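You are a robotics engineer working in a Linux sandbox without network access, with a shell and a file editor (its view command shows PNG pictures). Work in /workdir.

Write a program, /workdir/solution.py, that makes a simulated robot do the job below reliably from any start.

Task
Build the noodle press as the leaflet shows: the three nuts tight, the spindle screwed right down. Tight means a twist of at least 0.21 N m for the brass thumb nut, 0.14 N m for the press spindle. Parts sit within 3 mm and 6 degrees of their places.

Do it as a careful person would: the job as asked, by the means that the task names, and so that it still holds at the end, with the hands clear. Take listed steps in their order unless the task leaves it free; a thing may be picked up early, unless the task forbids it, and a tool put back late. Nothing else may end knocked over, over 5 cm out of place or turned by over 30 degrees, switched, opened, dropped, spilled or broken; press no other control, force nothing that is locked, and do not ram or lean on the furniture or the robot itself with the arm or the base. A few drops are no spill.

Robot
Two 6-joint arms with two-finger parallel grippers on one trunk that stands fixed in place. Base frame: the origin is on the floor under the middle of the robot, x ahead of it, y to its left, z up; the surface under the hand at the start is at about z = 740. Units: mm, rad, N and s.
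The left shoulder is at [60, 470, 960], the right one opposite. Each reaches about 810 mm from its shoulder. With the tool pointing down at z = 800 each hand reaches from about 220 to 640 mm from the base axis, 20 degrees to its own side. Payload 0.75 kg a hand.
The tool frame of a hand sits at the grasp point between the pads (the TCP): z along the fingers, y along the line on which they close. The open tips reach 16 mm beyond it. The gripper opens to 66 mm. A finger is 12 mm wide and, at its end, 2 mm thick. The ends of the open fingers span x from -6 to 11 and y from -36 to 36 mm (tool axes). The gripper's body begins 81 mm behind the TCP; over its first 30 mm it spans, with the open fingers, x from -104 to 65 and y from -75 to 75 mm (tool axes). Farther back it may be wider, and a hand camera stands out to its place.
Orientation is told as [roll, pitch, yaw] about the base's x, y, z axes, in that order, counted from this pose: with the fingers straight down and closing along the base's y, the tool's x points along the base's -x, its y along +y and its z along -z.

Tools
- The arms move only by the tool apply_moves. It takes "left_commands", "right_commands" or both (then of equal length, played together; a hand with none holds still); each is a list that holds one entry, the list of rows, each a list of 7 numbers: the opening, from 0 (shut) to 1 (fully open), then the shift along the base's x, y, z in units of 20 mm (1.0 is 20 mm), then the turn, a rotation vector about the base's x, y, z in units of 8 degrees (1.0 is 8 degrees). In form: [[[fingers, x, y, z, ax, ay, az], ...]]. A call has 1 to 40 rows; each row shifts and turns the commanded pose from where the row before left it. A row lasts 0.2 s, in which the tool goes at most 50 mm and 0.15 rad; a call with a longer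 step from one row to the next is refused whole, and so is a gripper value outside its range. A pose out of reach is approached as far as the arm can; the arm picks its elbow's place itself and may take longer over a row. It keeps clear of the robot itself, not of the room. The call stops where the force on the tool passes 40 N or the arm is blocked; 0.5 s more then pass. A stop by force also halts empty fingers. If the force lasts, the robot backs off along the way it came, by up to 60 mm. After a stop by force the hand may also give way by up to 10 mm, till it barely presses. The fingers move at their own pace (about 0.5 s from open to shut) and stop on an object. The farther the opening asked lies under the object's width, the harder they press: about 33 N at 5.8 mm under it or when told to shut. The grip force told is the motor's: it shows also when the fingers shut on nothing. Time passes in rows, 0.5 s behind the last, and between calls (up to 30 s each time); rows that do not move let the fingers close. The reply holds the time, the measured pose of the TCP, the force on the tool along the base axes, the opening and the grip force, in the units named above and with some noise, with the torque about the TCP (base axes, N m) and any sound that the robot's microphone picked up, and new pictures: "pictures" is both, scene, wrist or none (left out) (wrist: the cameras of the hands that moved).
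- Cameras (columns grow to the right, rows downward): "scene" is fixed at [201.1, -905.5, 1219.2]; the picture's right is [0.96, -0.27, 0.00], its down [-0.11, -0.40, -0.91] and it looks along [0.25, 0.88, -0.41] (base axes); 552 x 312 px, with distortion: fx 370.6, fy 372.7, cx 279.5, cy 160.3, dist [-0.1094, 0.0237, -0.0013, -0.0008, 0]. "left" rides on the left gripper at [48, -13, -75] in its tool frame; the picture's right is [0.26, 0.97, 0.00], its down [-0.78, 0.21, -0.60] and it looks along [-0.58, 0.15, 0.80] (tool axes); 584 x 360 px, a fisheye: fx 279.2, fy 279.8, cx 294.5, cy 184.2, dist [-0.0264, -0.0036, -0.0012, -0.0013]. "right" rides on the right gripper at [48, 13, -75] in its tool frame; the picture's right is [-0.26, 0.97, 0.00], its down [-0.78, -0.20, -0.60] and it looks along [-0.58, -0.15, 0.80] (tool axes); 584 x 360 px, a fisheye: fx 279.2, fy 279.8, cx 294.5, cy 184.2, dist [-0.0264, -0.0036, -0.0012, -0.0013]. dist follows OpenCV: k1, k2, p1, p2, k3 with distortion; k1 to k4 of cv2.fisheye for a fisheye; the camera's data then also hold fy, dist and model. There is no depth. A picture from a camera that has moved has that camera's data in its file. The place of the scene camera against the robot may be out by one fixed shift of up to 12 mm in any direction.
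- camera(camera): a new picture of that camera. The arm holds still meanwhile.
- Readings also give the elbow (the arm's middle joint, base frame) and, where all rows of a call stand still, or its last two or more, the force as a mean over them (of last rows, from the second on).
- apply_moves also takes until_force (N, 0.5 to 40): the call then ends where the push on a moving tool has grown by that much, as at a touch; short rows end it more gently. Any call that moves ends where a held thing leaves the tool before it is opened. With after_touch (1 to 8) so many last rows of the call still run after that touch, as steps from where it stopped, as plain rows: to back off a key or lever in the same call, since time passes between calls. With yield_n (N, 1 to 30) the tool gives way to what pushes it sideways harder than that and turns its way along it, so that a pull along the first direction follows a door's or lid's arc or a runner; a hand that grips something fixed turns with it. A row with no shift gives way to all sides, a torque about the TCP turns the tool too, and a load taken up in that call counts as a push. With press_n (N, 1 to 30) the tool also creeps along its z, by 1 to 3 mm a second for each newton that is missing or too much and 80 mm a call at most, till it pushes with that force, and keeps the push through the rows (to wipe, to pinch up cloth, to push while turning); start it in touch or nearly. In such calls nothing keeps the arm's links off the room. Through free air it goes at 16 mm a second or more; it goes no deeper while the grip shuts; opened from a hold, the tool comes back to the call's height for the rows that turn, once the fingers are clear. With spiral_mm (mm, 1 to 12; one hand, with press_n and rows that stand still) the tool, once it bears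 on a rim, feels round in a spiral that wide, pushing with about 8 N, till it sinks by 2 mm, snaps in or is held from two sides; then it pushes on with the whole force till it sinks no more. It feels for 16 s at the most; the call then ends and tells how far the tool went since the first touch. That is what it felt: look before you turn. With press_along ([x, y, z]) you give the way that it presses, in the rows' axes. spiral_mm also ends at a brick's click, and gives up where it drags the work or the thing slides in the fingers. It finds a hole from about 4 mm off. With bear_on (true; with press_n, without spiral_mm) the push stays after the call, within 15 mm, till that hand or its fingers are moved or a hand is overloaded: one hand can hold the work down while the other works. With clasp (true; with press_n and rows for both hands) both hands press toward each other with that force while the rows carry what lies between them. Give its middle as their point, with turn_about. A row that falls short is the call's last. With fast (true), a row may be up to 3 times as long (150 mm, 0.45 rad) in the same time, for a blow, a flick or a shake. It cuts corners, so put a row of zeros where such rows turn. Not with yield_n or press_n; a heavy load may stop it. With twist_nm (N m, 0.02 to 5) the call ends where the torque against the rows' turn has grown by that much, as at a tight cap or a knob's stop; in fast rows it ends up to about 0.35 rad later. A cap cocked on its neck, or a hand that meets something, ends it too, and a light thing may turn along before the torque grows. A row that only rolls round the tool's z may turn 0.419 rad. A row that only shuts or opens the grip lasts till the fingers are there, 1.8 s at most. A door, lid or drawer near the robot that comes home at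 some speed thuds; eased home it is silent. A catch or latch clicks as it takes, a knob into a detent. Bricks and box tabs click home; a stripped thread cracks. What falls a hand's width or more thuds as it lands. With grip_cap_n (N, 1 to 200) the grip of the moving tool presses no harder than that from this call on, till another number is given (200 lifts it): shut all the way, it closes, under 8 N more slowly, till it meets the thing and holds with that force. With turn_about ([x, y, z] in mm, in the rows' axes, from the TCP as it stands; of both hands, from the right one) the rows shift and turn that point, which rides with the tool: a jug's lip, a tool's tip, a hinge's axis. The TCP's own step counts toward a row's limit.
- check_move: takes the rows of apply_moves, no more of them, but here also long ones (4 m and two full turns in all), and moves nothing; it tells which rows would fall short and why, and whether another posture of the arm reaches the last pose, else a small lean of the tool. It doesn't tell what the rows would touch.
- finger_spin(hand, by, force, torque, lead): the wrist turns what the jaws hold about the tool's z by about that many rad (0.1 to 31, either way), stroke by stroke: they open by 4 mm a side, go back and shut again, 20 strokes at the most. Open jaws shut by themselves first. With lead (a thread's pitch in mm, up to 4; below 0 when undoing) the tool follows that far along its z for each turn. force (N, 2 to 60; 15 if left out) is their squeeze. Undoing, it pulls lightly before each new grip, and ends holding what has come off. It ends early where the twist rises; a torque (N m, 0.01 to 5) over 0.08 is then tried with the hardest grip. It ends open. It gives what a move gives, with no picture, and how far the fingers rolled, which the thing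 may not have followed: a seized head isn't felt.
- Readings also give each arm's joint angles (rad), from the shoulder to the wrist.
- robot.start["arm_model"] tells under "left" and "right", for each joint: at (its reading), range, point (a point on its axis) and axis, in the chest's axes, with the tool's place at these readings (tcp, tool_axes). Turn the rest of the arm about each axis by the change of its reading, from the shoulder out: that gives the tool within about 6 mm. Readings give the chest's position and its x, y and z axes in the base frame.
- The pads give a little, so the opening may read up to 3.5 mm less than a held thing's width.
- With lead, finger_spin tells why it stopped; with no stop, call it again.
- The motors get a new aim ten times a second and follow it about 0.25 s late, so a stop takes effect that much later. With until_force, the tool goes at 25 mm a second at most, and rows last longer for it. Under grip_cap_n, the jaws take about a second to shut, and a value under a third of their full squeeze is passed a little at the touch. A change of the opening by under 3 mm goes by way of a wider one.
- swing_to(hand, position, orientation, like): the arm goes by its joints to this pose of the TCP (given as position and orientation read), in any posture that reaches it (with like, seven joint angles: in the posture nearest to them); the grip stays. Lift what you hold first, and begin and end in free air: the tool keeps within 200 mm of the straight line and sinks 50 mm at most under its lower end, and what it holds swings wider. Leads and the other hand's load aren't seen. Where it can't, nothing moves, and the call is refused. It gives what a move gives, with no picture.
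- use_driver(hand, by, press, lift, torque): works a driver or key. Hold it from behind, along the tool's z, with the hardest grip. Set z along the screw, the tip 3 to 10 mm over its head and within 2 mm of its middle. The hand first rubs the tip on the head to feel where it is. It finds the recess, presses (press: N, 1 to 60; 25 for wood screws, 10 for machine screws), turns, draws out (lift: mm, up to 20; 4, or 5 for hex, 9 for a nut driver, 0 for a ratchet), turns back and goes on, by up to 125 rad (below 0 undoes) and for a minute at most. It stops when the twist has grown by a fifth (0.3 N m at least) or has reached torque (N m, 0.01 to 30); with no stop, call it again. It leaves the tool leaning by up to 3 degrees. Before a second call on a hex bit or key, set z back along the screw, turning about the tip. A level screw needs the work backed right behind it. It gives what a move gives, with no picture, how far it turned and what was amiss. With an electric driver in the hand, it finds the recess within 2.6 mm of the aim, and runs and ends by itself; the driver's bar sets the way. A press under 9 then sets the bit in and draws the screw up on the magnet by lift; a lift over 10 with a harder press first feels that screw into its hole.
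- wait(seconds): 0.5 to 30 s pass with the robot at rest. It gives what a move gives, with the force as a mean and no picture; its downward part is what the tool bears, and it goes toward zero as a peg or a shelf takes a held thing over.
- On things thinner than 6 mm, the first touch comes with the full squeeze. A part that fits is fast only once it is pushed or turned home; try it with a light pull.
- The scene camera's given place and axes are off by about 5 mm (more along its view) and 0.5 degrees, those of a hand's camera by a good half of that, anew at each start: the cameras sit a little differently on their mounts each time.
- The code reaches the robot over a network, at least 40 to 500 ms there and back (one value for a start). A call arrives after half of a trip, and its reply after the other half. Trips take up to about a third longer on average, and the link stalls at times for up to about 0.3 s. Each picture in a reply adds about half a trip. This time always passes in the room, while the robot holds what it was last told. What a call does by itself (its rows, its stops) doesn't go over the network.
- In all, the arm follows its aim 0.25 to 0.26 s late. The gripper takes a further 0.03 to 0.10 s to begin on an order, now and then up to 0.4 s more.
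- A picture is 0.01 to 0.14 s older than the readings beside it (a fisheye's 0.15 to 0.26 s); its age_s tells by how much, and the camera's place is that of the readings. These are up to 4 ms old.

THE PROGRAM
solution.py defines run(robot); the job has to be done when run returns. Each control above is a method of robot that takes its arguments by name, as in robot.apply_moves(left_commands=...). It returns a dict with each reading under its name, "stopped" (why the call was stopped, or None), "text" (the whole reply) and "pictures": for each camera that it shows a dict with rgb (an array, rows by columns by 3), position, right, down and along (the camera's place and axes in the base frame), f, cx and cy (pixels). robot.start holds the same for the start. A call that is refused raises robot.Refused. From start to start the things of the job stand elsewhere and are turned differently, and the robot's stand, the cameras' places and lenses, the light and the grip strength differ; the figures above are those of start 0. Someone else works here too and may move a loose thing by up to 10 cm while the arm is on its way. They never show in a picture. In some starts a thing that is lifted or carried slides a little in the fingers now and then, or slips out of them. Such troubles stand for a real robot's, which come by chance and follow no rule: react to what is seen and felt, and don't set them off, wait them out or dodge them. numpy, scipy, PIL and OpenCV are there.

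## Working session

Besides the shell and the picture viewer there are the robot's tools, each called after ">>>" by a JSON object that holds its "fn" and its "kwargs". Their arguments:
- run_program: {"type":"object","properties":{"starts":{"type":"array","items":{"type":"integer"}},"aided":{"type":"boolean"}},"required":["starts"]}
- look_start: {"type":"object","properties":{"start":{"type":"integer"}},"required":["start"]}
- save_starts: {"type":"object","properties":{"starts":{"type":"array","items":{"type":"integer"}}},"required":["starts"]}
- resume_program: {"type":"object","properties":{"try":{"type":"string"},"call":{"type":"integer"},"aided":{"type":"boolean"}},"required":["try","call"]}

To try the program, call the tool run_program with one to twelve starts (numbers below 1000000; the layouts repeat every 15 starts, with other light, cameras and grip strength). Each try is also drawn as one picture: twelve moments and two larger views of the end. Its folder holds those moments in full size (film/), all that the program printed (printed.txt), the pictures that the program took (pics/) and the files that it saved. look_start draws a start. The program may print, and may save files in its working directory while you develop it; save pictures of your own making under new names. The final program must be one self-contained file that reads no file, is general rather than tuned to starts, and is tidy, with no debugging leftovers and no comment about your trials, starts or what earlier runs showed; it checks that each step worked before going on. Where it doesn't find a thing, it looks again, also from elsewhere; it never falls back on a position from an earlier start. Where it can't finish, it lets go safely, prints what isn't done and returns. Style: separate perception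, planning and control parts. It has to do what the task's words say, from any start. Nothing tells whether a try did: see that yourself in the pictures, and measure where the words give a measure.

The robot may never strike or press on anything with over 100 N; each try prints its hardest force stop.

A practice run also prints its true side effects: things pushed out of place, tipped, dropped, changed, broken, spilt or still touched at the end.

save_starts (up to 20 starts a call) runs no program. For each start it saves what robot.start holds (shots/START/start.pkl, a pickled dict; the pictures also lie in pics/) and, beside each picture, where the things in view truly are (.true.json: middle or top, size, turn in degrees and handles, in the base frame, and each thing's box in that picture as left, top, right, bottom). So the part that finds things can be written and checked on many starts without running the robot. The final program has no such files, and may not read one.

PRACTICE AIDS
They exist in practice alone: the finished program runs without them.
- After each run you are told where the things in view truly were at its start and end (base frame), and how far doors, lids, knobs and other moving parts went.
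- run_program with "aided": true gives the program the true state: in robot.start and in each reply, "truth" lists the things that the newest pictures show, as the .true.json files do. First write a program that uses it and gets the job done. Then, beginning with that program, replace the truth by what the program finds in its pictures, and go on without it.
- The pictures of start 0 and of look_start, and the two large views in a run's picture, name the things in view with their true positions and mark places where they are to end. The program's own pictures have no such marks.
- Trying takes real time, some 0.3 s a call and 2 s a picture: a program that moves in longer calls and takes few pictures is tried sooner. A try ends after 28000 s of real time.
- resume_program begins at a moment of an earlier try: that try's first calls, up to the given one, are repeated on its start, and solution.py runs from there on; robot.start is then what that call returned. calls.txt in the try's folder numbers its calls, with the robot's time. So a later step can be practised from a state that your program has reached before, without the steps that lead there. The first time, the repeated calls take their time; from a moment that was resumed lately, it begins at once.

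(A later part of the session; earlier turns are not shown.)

```bash
cd /workdir; cat src/40_planning.py src/42_drag.py
```

```text
# ======================================================================================
# Planning: the leaflet's steps, and the ways to hold each part
# ======================================================================================

# `rest` and `entry` are heights of a part's underside above the table: in its seat, and where it first meets its guide.
# It is first pushed in by `probe`, and may be let go as far as `drop` above its rest.
Step = collections.namedtuple("Step", "kind seats rest entry probe drop guide")
CENTRE = [np.eye(4)]
STEPS = [
    Step(DISH, CENTRE, 13, 15, 3.5, 0, FOOT),
    Step(LONG_SLEEVE, RODS, 13, ROD_TOP, 11, 45, FOOT),
    Step(HOLDER, CENTRE, 73, ROD_TOP, 8, 25, FOOT),
    Step(CUP, CENTRE, 53, 81, 11, 5, HOLDER),
    Step(PISTON, CENTRE, 56, 103, 10, 20, CUP),
    Step(SHORT_SLEEVE, RODS, 81, ROD_TOP, 11, 25, FOOT),
    Step(BRIDGE, CENTRE, 126, ROD_TOP, 10, 0, FOOT),
    Step(NUT, RODS, 143.5, ROD_TOP, 8.5, 0, FOOT),
    Step(SPINDLE, CENTRE, 131, 150, 11, 0, BRIDGE),
]
SET_DOWN = Step(None, (), 0, 8, 0, 0, None)
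LOOKING_GAP = 16.0

Grip = collections.namedtuple("Grip", "tool width cost lean", defaults=(0.0, 0))
LEANS = (0, 12, -12, 24, -24, 36, -36, 48, -48, 60, -60, 75, -75, 90, -90)


def grips_at(tips, closing, width, depths, toward=-Z, leans=LEANS, cost=0.0, lean_cost=0.0, best_lean=0):
    """Grips whose fingertips reach down to a point of the part; a depth tells how far beyond the TCP they hold it."""
    R = np.stack([np.cross(closing, toward), closing, toward], 1)
    grips = []
    for lean, depth in itertools.product(leans, depths):
        pad, turn = np.array([PAD_MIDDLE, 0, depth]), rot_y(math.radians(lean))
        beyond = max(turn[2] @ (FINGER_CORNERS[corner] - pad) for corner in ("toe", "heel"))
        tool = pose(R @ turn, tips - toward * beyond) @ pose(p=-pad)
        grips.append(Grip(tool, width, cost + 0.08 * (depth - depths[0]) + lean_cost * math.radians(lean - best_lean) ** 2, lean))
    return grips


def all_grips():
    wall, bearings = rot_y(0.43), [rot_z(a) for a in np.radians([30, 12, 48])]
    shallow = dict(leans=(12, 0, 24, -12, 36), lean_cost=12, best_lean=11)
    grips = {
        DISH: [grips_at((43.4, 0, 23) - 16 * wall[:, 2], s * wall[:, 0], 2.6, [6], -wall[:, 2], LEANS[:7], lean_cost=2) for s in (1, -1)],
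        LONG_SLEEVE: [grips_at((0, 0, 38), Y, 18, [3, 9, 13])],
        HOLDER: [grips_at(R @ (34.3, 0, 1), s * R[:, 0], 10, [12], **shallow) for R in bearings for s in (1, -1)]
        + [grips_at((0, 48, 1), s * X, 17.4, [12], cost=0.7, **shallow) for s in (1, -1)],
        CUP: [grips_at((0, 0, 34.5), Y, 55, [8, 12])],
        PISTON: [grips_at((0, 0, 42), Y, 16, [3, 9], lean_cost=0.5), grips_at((0, 0, 16), Y, 16, [6], cost=1)],
        SHORT_SLEEVE: [grips_at((0, 0, 23), Y, 18, [3, 9, 13])],
        BRIDGE: [grips_at((0, 0, 11), rot_z(a)[:, 0], 30, [9], leans=LEANS[:9], lean_cost=1) for a in np.arange(8) * TURN / 24],
        NUT: [grips_at((0, 0, 2), Y, 28, [9, 12], lean_cost=1, best_lean=6)],
        SPINDLE: [grips_at((0, 0, 42), X, 21.8, [6], leans=LEANS[:9])]
        + [grips_at((0, 21, 53.6) - 7 * rot_y(b)[:, 2], s * rot_y(b)[:, 0], 13, [9], -rot_y(b)[:, 2], LEANS[:5], cost=1.5)
           for b in span(1.4, 0.35) for s in (1, -1)],
    }
    return {kind: sum(groups, []) for kind, groups in grips.items()}


GRIPS = all_grips()


def alike_poses(kind, T, spokes):
    """Poses in which a part with so many spokes looks the same as at T."""
    spins = np.arange(spokes) * TURN / spokes if spokes else heading(T[2, :2]) + np.arange(24) * TURN / 24
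    poses = [T @ pose(rot_z(spin)) for spin in spins]
    return poses + [P @ pose(rot_y(np.pi), 2 * kind.middle) for P in poses if kind.either_way]


def seat_spokes(step):
    return 3 if step.kind in (HOLDER, BRIDGE) else 0


def squared_up(T, seat, spokes):
    """The pose in a seat that is nearest to the attitude T."""
    R = swing(T[:3, 2], seat[:3, 2]) @ T[:3, :3]
    if spokes:
        R = R @ rot_z(-wrapped(heading(R[:, 0] @ seat[:3, :3]), TURN / spokes))
    return pose(R, seat[:3, 3])


def has_entered(step, T, seat):
    """Whether a part at T has got into the guide of its seat; a part for all three rods has to be on each."""
    holes = np.array([place[:3, 3] for place in (RODS if seat_spokes(step) else CENTRE)])
    off = carried(inverse(squared_up(T, seat, seat_spokes(step))) @ T, holes) - holes
    if step.kind is DISH:
        return length(off[0, :2]) < 2.3 and off[0, 2] < 5
    return length(off[:, :2]).max() < 5.0 and step.rest + off[:, 2].max() < step.entry - 3.0


def sits(step, T, seat):
    """Whether a part at T lies in its seat."""
    gap = twist_between(squared_up(T, seat, seat_spokes(step)), T)
    lowest, highest = (-12.0, 3.3) if step.kind in (NUT, SPINDLE) else (-4.5, 4.5)
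    level = length(gap[:2]) < 0.04 + 2.0 / step.kind.reach and abs(gap[2]) < 0.06
    return level and lowest < gap[5] < highest and length(gap[3:5]) < (2.5 if step.kind is DISH else 3.5)


def way_out(tool):
    """The direction nearest to straight up in which open fingers slide off what they held."""
    return unit(Z - tool[2, 1] * tool[:3, 1])


def hover_over(tool, part):
    """The pose above a grip from which the part is looked at."""
    tips = carried(tool, Z * FINGER_TIP)[2] - 5
    return shifted(tool, way_out(tool) * max(32.0, carried(part.T, part.kind.hull)[:, 2].max() + 10 - tips))


# ======================================================================================
# Planning: clearances and routes
# ======================================================================================

class Shape:
    """A set of convex pieces."""

    def __init__(self, pieces):
        planes = []
        for piece in pieces:
            normals = np.unique(np.vstack([ConvexHull(piece).equations[:, :3], np.eye(3), -np.eye(3)]).round(1), axis=0)
            planes.append(np.c_[unit(normals), (piece @ unit(normals).T).max(0)])
        self.planes, self.starts = np.vstack(planes).astype(np.float32), np.cumsum([0] + [len(p) for p in planes[:-1]])
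        self.corners = np.vstack(pieces)
        self.middle, self.half = (self.corners.max(0) + self.corners.min(0)) / 2, np.ptp(self.corners, axis=0) / 2

    def clearance(self, T, points, most=20.0):
        """How far at least the points lie from the shape at pose T."""
        local = (T[:3, :3].T.astype(np.float32) @ points.T) - (T[:3, 3] @ T[:3, :3]).astype(np.float32)[:, None]
        for axis in range(3):
            local = local[:, abs(local[axis] - self.middle[axis]) < self.half[axis] + most]
        if not local.size:
            return most
        return min(most, float(np.maximum.reduceat(self.planes[:, :3] @ local - self.planes[:, 3:], self.starts).min()))

    def headroom(self, T, boards):
        """How far the shape is above the table and the boards."""
        corners = carried(T, self.corners)
        return (corners[:, 2] - ground_under(boards, corners)).min()


@functools.lru_cache(maxsize=64)
def hand_shape(opening):
    return Shape([side for piece in FINGER_PIECES for side in on_fingers(piece, opening)] + HAND_PIECES)


@functools.cache
def part_shape(kind):
    return Shape(kind.pieces)


def tightness(clearance, roomy=12.0):
    return np.inf if clearance < 1.5 else 0.03 * max(0.0, roomy - clearance) ** 2


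def strain(q):
    """How awkward a posture is: a stretched arm or a straight wrist moves poorly."""
    if q is None or (q < WORKING_RANGE[0]).any() or (q > WORKING_RANGE[1]).any():
        return np.inf
    return 6 * max(0, 0.95 - q[2]) ** 2 + 5 * max(0, 0.6 - q[4]) ** 2 + 0.25 * q[3] ** 2 + 0.02 * q[5] ** 2


def cheapest(options, judge, bound=np.inf):
    """The least total cost among (cost, option) pairs, and its result; judge(option) gives a further cost and the result."""
    best = None
    for cost, option in sorted(options, key=lambda pair: pair[0]):
        if cost >= bound:
            break
        further, result = judge(option)
        if cost + further < bound:
            bound, best = cost + further, result
    return (np.inf if best is None else bound), best


def raised(calibration, q, rise):
    """Joint angles that lift the tool, drawn toward the shoulder as far as the arm needs for it."""
    tool = shifted(calibration.tool(q), Z * rise)
    inward = unit((SHOULDER[calibration.hand] - tool[:3, 3]) * [1, 1, 0])
    for pull in range(0, 160, 15):
        lifted = calibration.joints(shifted(tool, inward * pull))
        if lifted is not None and lifted[2] > 0.45 and abs(lifted - q).max() < 1.2 and abs(lifted[5]) < 2.93:
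            return lifted
    return None


def route(scene, calibration, start, end, opening, load=None, in_hand=None):
    """Stations in joint space from start to end, at the lowest height that is clear."""
    cloud = scene.cloud(without=[load])
    shapes = [(hand_shape(round(opening)), np.eye(4))] + ([(part_shape(load.kind), in_hand)] if load else [])

    def room(q):
        tool = calibration.tool(q)
        return min(min(shape.clearance(tool @ T, cloud), shape.headroom(tool @ T, scene.boards)) for shape, T in shapes)

    def shortfall(a, b, wanted):
        count = 2 + int(abs((b - a) * [1, 1, 1, 0.4, 0.4, 0.25]).max() / 0.03)
        worst = 0.0
        for q in np.linspace(a, b, count):
            worst = max(worst, wanted - room(q))
            if worst > wanted:
                return np.inf
        return 40 * worst

    def lifts(q):
        wanted = min(16.0, room(q)) - 2.0
        tops = [(rise, raised(calibration, q, rise) if rise else q) for rise in (0, 25, 50, 80, 110, 145, 185, 230)]
        return [(rise + shortfall(q, top, max(wanted, 0.5)) * (rise > 0), top) for rise, top in tops if top is not None]

    pairs = [(a + b, (up, down)) for (a, up), (b, down) in itertools.product(lifts(start), lifts(end))]
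    stations = cheapest(pairs, lambda tops: (shortfall(*tops, 16.0), [*tops, end]))[1]
    if stations is None:
        raise Setback("no clear way for the %s arm" % calibration.hand)
    return stations


# ======================================================================================
# Planning: who takes a part, how, and where it goes
# ======================================================================================

Take = collections.namedtuple("Take", "T opening")
Put = collections.namedtuple("Put", "T drop seat")
Carry = collections.namedtuple("Carry", "hand part grip take put step")
RELEASE_GAP, DEAREST = 5.0, 16.0
RIM_MARKS = ring(FOOT_RADIUS, FOOT_HEIGHT, 25)
FOOT_MARKS = np.vstack([RIM_MARKS] + [carried(rod, grid([0], [0], np.linspace(30, ROD_TOP + 1, 9))) for rod in RODS])


def nearest_hand(point):
    return min(HANDS, key=lambda hand: length(point[:2] - SHOULDER[hand][:2]))


class Planner:
    def __init__(self, scene, calibrations):
        self.scene, self.calibrations, self.sights = scene, calibrations, {}
        self.failures = collections.Counter()

    def effort(self, hand, tool, above):
        """The cost of working at a tool pose and at another above it."""
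        if tool[2, 2] > -0.3:
            return np.inf
        joints = self.calibrations[hand].joints
        low = joints(tool)
        if strain(low) == np.inf:
            return np.inf
        high = joints(above)
        return np.inf if high is None or abs(high - low).max() > 1.5 else max(strain(low), strain(high)) + 2 * (1 + tool[2, 2])

    def blindness(self, hand, part, T, grip):
        """The cost of seeing little of the foot while the part hovers at T."""
        calibration = self.calibrations[hand]
        if (hand, round(grip.width)) not in self.sights:
            self.sights[hand, round(grip.width)] = View(calibration.picture, calibration, np.ones(6), grip.width)
        view = self.sights[hand, round(grip.width)]
        view.pose = T @ grip.tool @ calibration.mount()
        view.eye = view.pose[:3, 3]
        marks = carried(self.scene.foot.T, FOOT_MARKS)
        weights = 1 / (1 + (length(marks - T[:3, 3]) / 70) ** 2)
        seen = view.unhidden(marks, [Thing(part.kind, T)])
        return 12 * max(0.0, 0.6 - np.average(seen, weights=weights)) ** 2 + 7 * ramp(seen[:len(RIM_MARKS)].mean(), 0.3, 0.0)

    def takes(self, hand, part, grip):
        options = []
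        for T in alike_poses(part.kind, part.T, part.kind.spokes):
            tool = T @ grip.tool
            options.append((self.effort(hand, tool, shifted(tool, Z * 40)), T))
        return [option for option in options if option[0] < np.inf]

    def judge_take(self, part, grip, T, cloud):
        tool, best = T @ grip.tool, (np.inf, None)
        poses = [shifted(tool, way_out(tool) * rise) for rise in (0, 16, 40)]
        for gap in (11, 6):
            shape = hand_shape(round(min(FULL_OPENING, grip.width + 2 * gap)))
            headroom = shape.headroom(tool, self.scene.boards)
            if headroom > 0.2:
                cost = 0.2 * max(0, 2 - headroom) + tightness(min(shape.clearance(P, cloud) for P in poses))
                if cost < best[0]:
                    cost += tightness(min(shape.clearance(P, part.skin.astype(np.float32)) for P in poses[:2]), 9.0)
                    best = min(best, (cost, Take(T, min(FULL_OPENING, grip.width + 2 * gap))), key=lambda pair: pair[0])
        return best

    def puts(self, hand, kind, grip, step, seats):
        """Ways to bring a grip to the seats, a dict of poses."""
        rise = LOOKING_GAP + (step.entry if step is SET_DOWN else max(step.entry, ROD_TOP)) - step.rest
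        options = []
        for key, seat_pose in seats.items():
            for T in alike_poses(kind, seat_pose, seat_spokes(step))[:seat_spokes(step) or 24]:
                tool = T @ grip.tool
                options.append((self.effort(hand, tool, shifted(tool, Z * rise)), (T, key)))
        return [option for option in options if option[0] < np.inf]

    def judge_put(self, hand, part, grip, step, T, key, cloud):
        tool, shape = T @ grip.tool, hand_shape(round(min(FULL_OPENING, grip.width + 2 * RELEASE_GAP)))
        room = min(shape.clearance(shifted(tool, Z * (step.drop + rise)), cloud) for rise in (15, 35, 65, 100))
        if step is SET_DOWN:
            cost = tightness(part_shape(part.kind).clearance(T, cloud, 30.0) - 8, 22.0) + 1e9 * (shape.headroom(tool, self.scene.boards) < 0.2)
        else:
            cost = self.blindness(hand, part, shifted(T, Z * (step.entry + LOOKING_GAP - step.rest)), grip)
        best = (np.inf, None)
        for drop in range(step.drop, -1, -5):
            room = min(room, shape.clearance(shifted(tool, Z * drop), cloud))
            if room < 1.5:
                break
            best = min(best, (cost + tightness(room, 9.0) + 0.03 * drop, Put(T, drop, key)), key=lambda pair: pair[0])
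        return best

    def put(self, hand, part, grip, step, seats):
        """The best way to bring a part in a given grip to one of the seats."""
        cloud = self.scene.cloud(without=[part])
        return cheapest(self.puts(hand, part.kind, grip, step, seats), lambda option: self.judge_put(hand, part, grip, step, *option, cloud))

    def carry(self, part, step, seats, bound=DEAREST, ignore=()):
        """The best way to take a part to one of the seats in one grip."""
        cloud = self.scene.cloud(without=[part, *ignore])
        near = [cloud[length(cloud[:, :2] - p[:2]) < 340] for p in (part.middle, np.mean([T[:3, 3] for T in seats.values()], 0))]
        options = []
        for hand, grip in itertools.product(HANDS, GRIPS[part.kind]):
            takes = self.takes(hand, part, grip) if length(part.middle - SHOULDER[hand]) < 830 else ()
            puts = self.puts(hand, part.kind, grip, step, seats) if takes else ()
            if puts:
                least = min(cost for cost, _ in takes) + min(cost for cost, _ in puts)
                doubt = 1.2 * self.failures[part.kind, hand, grip.lean]
                options.append((grip.cost + doubt + least, (hand, grip, takes, puts, least)))

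        def judge(option):
            hand, grip, takes, puts, least = option
            taking, take = cheapest(takes, lambda T: self.judge_take(part, grip, T, near[0]), bound)
            putting, put = cheapest(puts, lambda choice: self.judge_put(hand, part, grip, step, *choice, near[1]), bound - taking)
            return taking + putting - least, Carry(hand, part, grip, take, put, step)

        return cheapest(options, judge, bound)

    def free_spots(self, part, hands, keep_clear=(), count=4, lying=False):
        """Poses, best first, at which a part can be set on flat ground within reach of the hands."""
        scene, kind = self.scene, part.kind
        radius = kind.reach if lying else kind.radius
        base = min(radius, 42.0)
        points = Plan(10, scene.low + (base + 25, 120), scene.high - 120).at(0).reshape(-1, 3)
        flat = on_boards(scene.boards, points, -base - 4) | ~on_boards(scene.boards, points, radius + 8)
        obstacles = np.vstack([scene.cloud(without=[part])[:, :2], *keep_clear])
        room = cKDTree(obstacles).query(points[:, :2])[0] - (base + radius) / 2
        cost = np.where(flat & (room > 16), (np.maximum(0, 65 - room) / 28) ** 2, np.inf) + length(points - scene.foot.middle * [1, 1, 0]) / 400
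        for hand in hands:
            distance = length(points[:, :2] - SHOULDER[hand][:2])
            cost += (np.maximum(0, distance - 520) / 70) ** 2 + (np.maximum(0, 330 - distance) / 40) ** 2
        spots = []
        while len(spots) < count and cost.min() < 25:
            best = points[cost.argmin()]
            T = resting(kind, rot_z(heading(best - SHOULDER[hands[0]])) @ rot_y(-math.radians(kind.rests[-1]))) if lying else np.eye(4)
            spots.append(shifted(T, best + Z * ground_under(scene.boards, best)))
            cost[length(points - best) < 45] = np.inf
        return spots

    def move_aside(self, parts, keep_clear):
        """A carry that takes one of the parts to free ground; one that lies may stay lying."""
        user = nearest_hand(self.scene.foot.middle)
        options = [(rank / 2 + 4 * lying + (hand != user), (part, spot))
                   for part in parts for lying in {False, tilt_of(part.T) > 0.7} for hand in HANDS
                   for rank, spot in enumerate(self.free_spots(part, [hand], [keep_clear], 3, lying))]
        return cheapest(options, lambda option: self.carry(option[0], SET_DOWN, {0: option[1]}))[1]

    def way_to(self, part, step, seats):
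        """The cost of getting a part to a seat, and the first carry: straight there, or to a spot for a new grip."""
        best = self.carry(part, step, seats)
        surcharge = 3.0 + 6.0 * (part.kind is SPINDLE)
        if best[0] > surcharge + 2:
            for spot in self.free_spots(part, [nearest_hand(part.middle), nearest_hand(self.scene.foot.middle)]):
                first, carry = self.carry(part, SET_DOWN, {0: spot}, bound=min(DEAREST, best[0] - surcharge))
                if carry:
                    moved = Thing(part.kind, carry.put.T)
                    second = self.carry(moved, step, seats, bound=min(DEAREST, best[0] - surcharge - first), ignore=[part])[0]
                    best = min(best, (first + second + surcharge, carry), key=lambda pair: pair[0])
        return best

    def spot_for_load(self, hand, part, grip):
        """A pose on free ground for a part that is already held."""
        around = self.scene.foot.middle[:2] + np.vstack([circle(60) * radius for radius in (60, 120, 170)])[:, :2]
        spots = [(rank, spot) for rank, spot in enumerate(sum((self.free_spots(part, [hand], [around], 4, lying) for lying in (False, True)), []))]
        put = cheapest(spots, lambda spot: self.put(hand, part, grip, SET_DOWN, {0: spot}))[1]
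        if put is None:
            raise Setback("no place to set the %s down" % part.kind.name)
        return put.T

    def turning_pose(self, part, thread, hands=HANDS):
        """The hand and the upright tool pose at which a stroke on a nut or the spindle begins."""
        options = []
        for hand, T in itertools.product(hands, alike_poses(SPINDLE, part.T, part.kind.spokes)):
            tool = pose(swing(T[:3, 2], Z) @ T[:3, :3] @ rot_z(np.pi / 2) @ TOOL_DOWN, carried(T, Z * thread.tcp))
            q, above = (self.calibrations[hand].joints(shifted(tool, Z * rise)) for rise in (0, 32))
            if above is not None and above[2] > 0.3 and SIDE[hand] * q[5] < ROLL_LIMIT:
                options.append((-SIDE[hand] * q[5] - 8 * q[2], hand, tool))
        if not options:
            raise Setback("the %s lies out of reach" % part.kind.name)
        return min(options, key=lambda option: option[0])[1:]

    def check_room(self, hand, part, grip, step, T):
        """Makes sure that the hand still fits over the press after its load has swung."""
        if self.judge_put(hand, part, grip, step, T, 0, self.scene.cloud(without=[part]))[1] is None:
            raise Setback("the %s has swung too far in the fingers" % part.kind.name)

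    def next_seats(self):
        """The step and the pose of each seat that is to be filled next."""
        open_steps = [step for step in STEPS if self.open_seats(step)]
        return [(step, T) for step in open_steps[:1] for T in self.open_seats(step).values()]

    def likely_places(self):
        """Where on the foot the next parts may sit or have stuck: their kind, seat and heights above it."""
        back = inverse(self.scene.foot.T)
        return [(step.kind, back @ T, np.arange(-6, min(step.entry - step.rest, 80) + 7, 14)) for step, T in self.next_seats()]

    def open_seats(self, step):
        """The poses of the step's seats that are still empty, by their number."""
        seats = {key: self.seat_pose(step, key) for key in range(len(step.seats))}
        return {key: T for key, T in seats.items() if not any(length(p.T[:2, 3] - T[:2, 3]) < 30 for p in self.scene.mounted(step.kind))}

    def seat_pose(self, step, key):
        foot = self.scene.foot
        T = foot.T @ pose(p=step.seats[key][:3, 3] + Z * step.rest)
        for guide in self.scene.mounted(step.guide):
            T = shifted(T, (guide.middle - carried(foot.T, Z * (guide.middle - foot.T[:3, 3])[2])) * [1, 1, 0])
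        return T

    def next_carry(self, step):
        """The carry that gets on best with a step."""
        seats, parts = self.open_seats(step), [part for part in self.scene.loose if part.kind is step.kind]
        options = [(0.0, part) for part in parts]
        cost, carry = cheapest(options, lambda part: self.carry(part, step, seats), 3.0)
        if carry is None:
            cost, carry = cheapest(options, lambda part: self.way_to(part, step, seats))
        for part in parts:
            around = [other for other in self.scene.loose if other is not part and length(other.middle - part.middle) < 110]
            ground = part.middle[:2] + grid(span(90, 15), span(90, 15))
            carry = carry or self.move_aside([part], ground) or self.move_aside([p for p in around if p.kind is not SPINDLE], ground)
        if carry is None:
            raise Setback("no way to take the %s to its place" % step.kind.name)
        return carry


# ======================================================================================
# Planning: drawing the foot near enough for an upright hand to turn the nuts and the spindle
# ======================================================================================

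NUT_REACH, SPINDLE_REACH = 570.0, 559.0
FOOT_GYRATION, DRAG_LAG = 60.0, 50.0
Drag = collections.namedtuple("Drag", "hand rod tool shift track")


def overreach(centres, yaws, margin=0.0):
    """How far beyond an upright hand's reach the worst of the nuts and the spindle is, for poses of the foot."""
    def distance(points):
        return np.min([length(points - SHOULDER[hand][:2]) for hand in HANDS], 0)

    angles = np.add.outer([heading(spoke[:3, 0]) for spoke in SPOKES], yaws)
    rods = centres + ROD_CIRCLE * np.stack([np.cos(angles), np.sin(angles)], -1)
    return np.maximum(0, np.maximum(distance(rods).max(0) - NUT_REACH, distance(centres) - SPINDLE_REACH) + margin)


def trailed(centre, pin, shifts, count=12):
    """The tracks of the foot's centre, and how far it turns, when a rod is moved by each of the shifts."""
    angles, tracks = np.full(len(shifts), heading(pin - centre)), []
    for done in np.arange(1, count + 1) / count:
        angles = angles + ROD_CIRCLE * (np.cos(angles) * shifts[:, 1] - np.sin(angles) * shifts[:, 0]) / count / (ROD_CIRCLE ** 2 + FOOT_GYRATION ** 2)
        tracks.append(pin + done * shifts - ROD_CIRCLE * np.stack([np.cos(angles), np.sin(angles)], 1))
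    return np.stack(tracks, 1), angles - heading(pin - centre)


def board_gap(boards, points):
    local = [abs(carried(inverse(board.T), points @ np.eye(2, 3))[..., :2]) - BOARD_HALF for board in boards]
    return np.min([length(np.maximum(p, 0)) for p in local], 0)


def next_drag(planner, farthest=np.inf):
    """The pull at a rod that brings the foot best within reach; None if it is, and no farther than that from either arm."""
    scene = planner.scene
    centre, yaw = scene.foot.T[:2, 3], heading(scene.foot.T[:3, 0])
    if overreach(centre, yaw) == 0 and all(length(centre - SHOULDER[hand][:2]) < farthest for hand in HANDS):
        return None
    shifts, options = grid(np.arange(-200, 41, 8), span(96, 8)), []
    for index, rod in enumerate(RODS):
        tracks, turns = trailed(centre, (scene.foot.T @ rod)[:2, 3], shifts)
        ends, gaps = tracks[:, -1], board_gap(scene.boards, tracks) - FOOT_RADIUS
        cost = 0.25 * overreach(ends, yaw + turns, 10.0) + 0.01 * length(shifts)
        cost += sum((np.maximum(0, length(ends - SHOULDER[hand][:2]) - 560) / 80) ** 2 for hand in HANDS)
        cost += 0.5 * np.maximum(0, min(12, board_gap(scene.boards, centre) - FOOT_RADIUS) - gaps.min(1))
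        cost += 0.2 * np.maximum(0, scene.low[0] + FOOT_RADIUS + 20 - ends[:, 0])
        options += [(cost[i], (index, np.r_[shifts[i], 0], np.vstack([centre, tracks[i]]))) for i in np.argsort(cost)[:12]]
    cloud = scene.cloud(without=scene.loose)

    def judge(option):
        index, shift, track = option
        pin = scene.foot.T @ RODS[index]
        stack = [part.skin for part in scene.foot.riders if part.kind is not NUT]
        tips = max([TABLE_Z + 85] + [points[length(points[:, :2] - pin[:2, 3]) < 16, 2].max(initial=0) + 4 for points in stack])
        holds = []
        for hand, grip, T in itertools.product(HANDS, grips_at((0, 0, 0), Y, 8, [6], leans=LEANS[:7]), alike_poses(CUP, upright(pin, tips), 0)):
            tool = T @ grip.tool
            cost = planner.effort(hand, tool, shifted(tool, Z * (TABLE_Z + ROD_TOP + 20 - tips))) + 1.5 * (1 - (unit(shift) @ tool[:3, 1]) ** 2)
            if cost < np.inf:
                holds.append((cost + planner.effort(hand, shifted(tool, shift + DRAG_LAG * unit(shift)), shifted(tool, shift + Z * 90)), (hand, tool)))
        return cheapest(holds, lambda hold: (tightness(hand_shape(50).clearance(hold[1], cloud)), Drag(hold[0], index, hold[1], shift, track)))

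    drag = cheapest(options, judge)[1]
    if drag is None:
        raise Setback("no way to draw the foot nearer")
    return drag


def swept_ground(drag):
    """Points on the ground that the foot passes over."""
    return (drag.track[:, None] + np.vstack([circle(48) * r for r in (FOOT_RADIUS, 60, 25)])[:, :2]).reshape(-1, 2)


def clearing_carry(planner, drag):
    """A carry that takes a loose part out of the foot's way, or None if the way is free."""
    ground = swept_ground(drag)
    tree = cKDTree(ground)
    blocking = [part for part in planner.scene.loose if tree.query(part.skin[:, :2])[0].min() < 18 and part.skin[:, 2].min() < BOARD_Z - 3]
    if not blocking:
        return None
    carry = planner.move_aside(blocking, ground)
    if carry is None:
        raise Setback("no way to clear the foot's way")
    return carry
```

```bash
cd /workdir; cat src/50_control.py
```

```text
# ======================================================================================
# Control: rows for soft arms
# ======================================================================================

FRICTION_LAG = np.array([5, 10, 8.5, 2.5, 2.5, 5.5]) * 1e-3
DITHER = np.outer([2, -2, 1.5, -1.5, 1, -1, 0], FRICTION_LAG * [1, 1, -1, 1, -1, 1])
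ROW_TURN, ROW_SHIFT, ROW_ROLL, ROWS_PER_CALL = 0.14, 46.0, 0.41, 40


def sag(q):
    """How far the joints hang below their command under the arm's own weight."""
    fore = q[1] + q[2]
    hand = math.sin(fore) * math.cos(q[4]) + math.cos(fore) * math.sin(q[4]) * math.cos(q[3])
    elbow = 5.0 * math.sin(fore) + 0.9 * hand
    return np.array([0, 8.4 * math.sin(q[1] + ELBOW_BEND) + elbow, elbow, 0, 0, 0]) * 2e-3


def eased(count):
    t = np.arange(1, count + 1) / count
    return t if count < 3 else 0.4 * t + 0.3 * (1 - np.cos(np.pi * t))


class Arm:
    """One arm. `goal` is where its joints are meant to be, `q` where they were read, `twist` the torque against driving a screw."""

    def __init__(self, robot, hand):
        self.robot, self.hand = robot, hand
        self.calibration = Calibration(hand, robot.start)
        self.opening, self.load, self.in_hand, self.parked = FULL_OPENING, None, None, False
        self.read(robot.start)
        self.rebase()

    def read(self, reply):
        self.q = joint_reading(reply, self.hand)
        self.width = reply[self.hand + "_gripper_width"]
        self.twist = -float(np.dot(reply[self.hand + "_wrist_torque"], pose_reading(reply, self.hand)[:3, 2]))

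    def rebase(self, limp=False):
        """Takes up the command where a stop has left it."""
        self.goal, self.trim = self.q, np.zeros(6)
        self.command = forward(self.hand, self.q if limp else self.q - sag(self.q))[2]
        self.sent = self.goal, self.command

    def rewind(self):
        """Forgets rows that were made but never sent."""
        self.goal, self.command = self.sent

    @property
    def tool(self):
        return self.calibration.tool(self.q)

    @property
    def aim(self):
        return self.calibration.tool(self.goal)

    @property
    def roll(self):
        """The last joint's goal, which falls as a screw is driven home."""
        return SIDE[self.hand] * self.goal[5]

    @property
    def miss(self):
        return twist_between(self.aim, self.tool)

    def row(self, twist=np.zeros(6)):
        self.command = nudged(self.command, twist)
        return np.r_[self.opening / FULL_OPENING, twist[3:] / 20, np.degrees(twist[:3]) / 8].tolist()

    def rows_toward(self, q):
        twist = twist_between(self.command, nudged(forward(self.hand, q - sag(q))[2], self.trim))
        count = 1 + int(max(length(twist[:3]) / ROW_TURN, length(twist[3:]) / ROW_SHIFT))
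        return [self.row(twist / count) for _ in range(count)]

    def rows_along(self, path):
        """Rows that lead each joint along the path by as much as its friction holds it back."""
        rows = []
        for q in path:
            rows += self.rows_toward(q + FRICTION_LAG * np.clip((q - self.goal) / 0.002, -1, 1))
            self.goal = q
        return rows

    def rows_rest(self):
        """Rows that drop that lead, so that a shake leaves the joints where they are."""
        return self.rows_toward(self.goal)

    def rows_dither(self):
        """Rows that shake the joints free of their friction."""
        return [row for offset in DITHER for row in self.rows_toward(self.goal + offset)] + [self.row()]

    def rows_wiggle(self, radius=10.5):
        """Rows that rub the load round in a spiral, out and in again, while it bears on something."""
        rows = self.rows_rest()
        centre = self.command[:3, 3]
        for t in np.linspace(0, 1, 25)[1:]:
            point = centre + radius * math.sin(np.pi * t) ** 0.6 * rot_z(3 * TURN * t)[:, 0]
            rows.append(self.row(np.r_[0, 0, 0, point - self.command[:3, 3]]))
        return rows

    def path_through(self, stations):
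        """Evenly paced joint angles from the goal through the stations."""
        corners = np.array([self.goal, *stations])
        fine = np.concatenate([np.linspace(a, b, 8, endpoint=False) for a, b in zip(corners, corners[1:])] + [corners[-1:]])
        poses = [forward(self.hand, q)[2] for q in fine]
        steps = np.array([twist_between(a, b) for a, b in zip(poses, poses[1:])])
        time = np.r_[0, np.cumsum(np.maximum(length(steps[:, :3]) / 0.095, length(steps[:, 3:]) / 32) + 1e-6)]
        moments = eased(int(time[-1]) + 1) * time[-1]
        return np.stack([np.interp(moments, time, column) for column in fine.T], 1)

    def path_to(self, target, pace):
        """Joint angles along the straight line to a tool pose."""
        start = self.aim
        twist = twist_between(start, target)
        count = 1 + int(max(length(twist[:3]) / 0.06, length(twist[3:]) / pace))
        path = [self.calibration.joints(nudged(start, twist * t)) for t in eased(count)]
        if any(q is None for q in path):
            raise Setback("a pose lies out of reach")
        return path

    def rows_line(self, target, pace=16.0):
        return self.rows_along(self.path_to(target, pace))

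    def go(self, rows, hold=0):
        """Plays rows that nothing is meant to stop."""
        stopped = play({self: rows + [self.row()] * hold})
        if stopped:
            raise Setback("the %s arm was %s" % (self.hand, stopped))

    def settle(self, rows=(), tolerance=0.6, rounds=3):
        """Plays the rows, then trims the command till the readings meet the goal."""
        rows = list(rows)
        for _ in range(rounds):
            self.go(rows + self.rows_dither())
            miss, rows = self.miss, []
            aside = miss[3:] + (np.cross(miss[:3], self.tool[:3, :3] @ self.in_hand[:3, 3]) if self.load else 0)
            if length(aside[:2]) < tolerance and abs(miss[5]) < 1.5 + tolerance and length(miss[:3]) < 0.012 * tolerance:
                break
            limit = np.repeat([0.05, 12.0], 3)
            self.trim = np.clip(self.trim - miss * [0.8, 0.8, 0.8, 1, 1, 0.7], -limit, limit)

    def set_opening(self, opening):
        self.opening = min(max(opening, 0.0), FULL_OPENING)
        self.go([self.row()])

    def close_on(self, width):
        """Shuts the fingers, and tells whether they hold something of that width."""
        self.set_opening(0)
        return self.holds(width)

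    def holds(self, width):
        return max(1.0, width - 4.5) < self.width < width + 3.0

    def rows_roll(self, angle, pace=ROW_ROLL):
        """Rows that turn the last joint alone; a positive angle drives a screw home."""
        count = 1 + int(abs(angle) / pace)
        self.goal = self.goal + [0, 0, 0, 0, 0, -SIDE[self.hand] * angle]
        return [self.row(np.r_[self.command[:3, 2] * angle / count, 0, 0, 0]) for _ in range(count)]

    def look(self):
        picture = self.robot.camera(camera=self.hand)["pictures"][self.hand]
        return View(picture, self.calibration, self.q, self.width)


def play(rows, **options):
    """Sends the rows of one or both arms; returns why they were stopped, or None."""
    robot, count = next(iter(rows)).robot, max(len(r) for r in rows.values())
    rows = {arm: r + [arm.row()] * (count - len(r)) for arm, r in rows.items()}
    for first in range(0, count, ROWS_PER_CALL):
        commands = {arm.hand + "_commands": [r[first:first + ROWS_PER_CALL]] for arm, r in rows.items()}
        try:
            reply = robot.apply_moves(**commands, **options)
        except robot.Refused as refusal:
            reply = {**robot.wait(seconds=0.5), "stopped": "refused: %s" % refusal}
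        for arm in rows:
            arm.read(reply)
            arm.sent = arm.goal, arm.command
            if reply["stopped"]:
                arm.rebase(limp="now the measured one" in reply["stopped"])
        if reply["stopped"]:
            return reply["stopped"]
    return None
```

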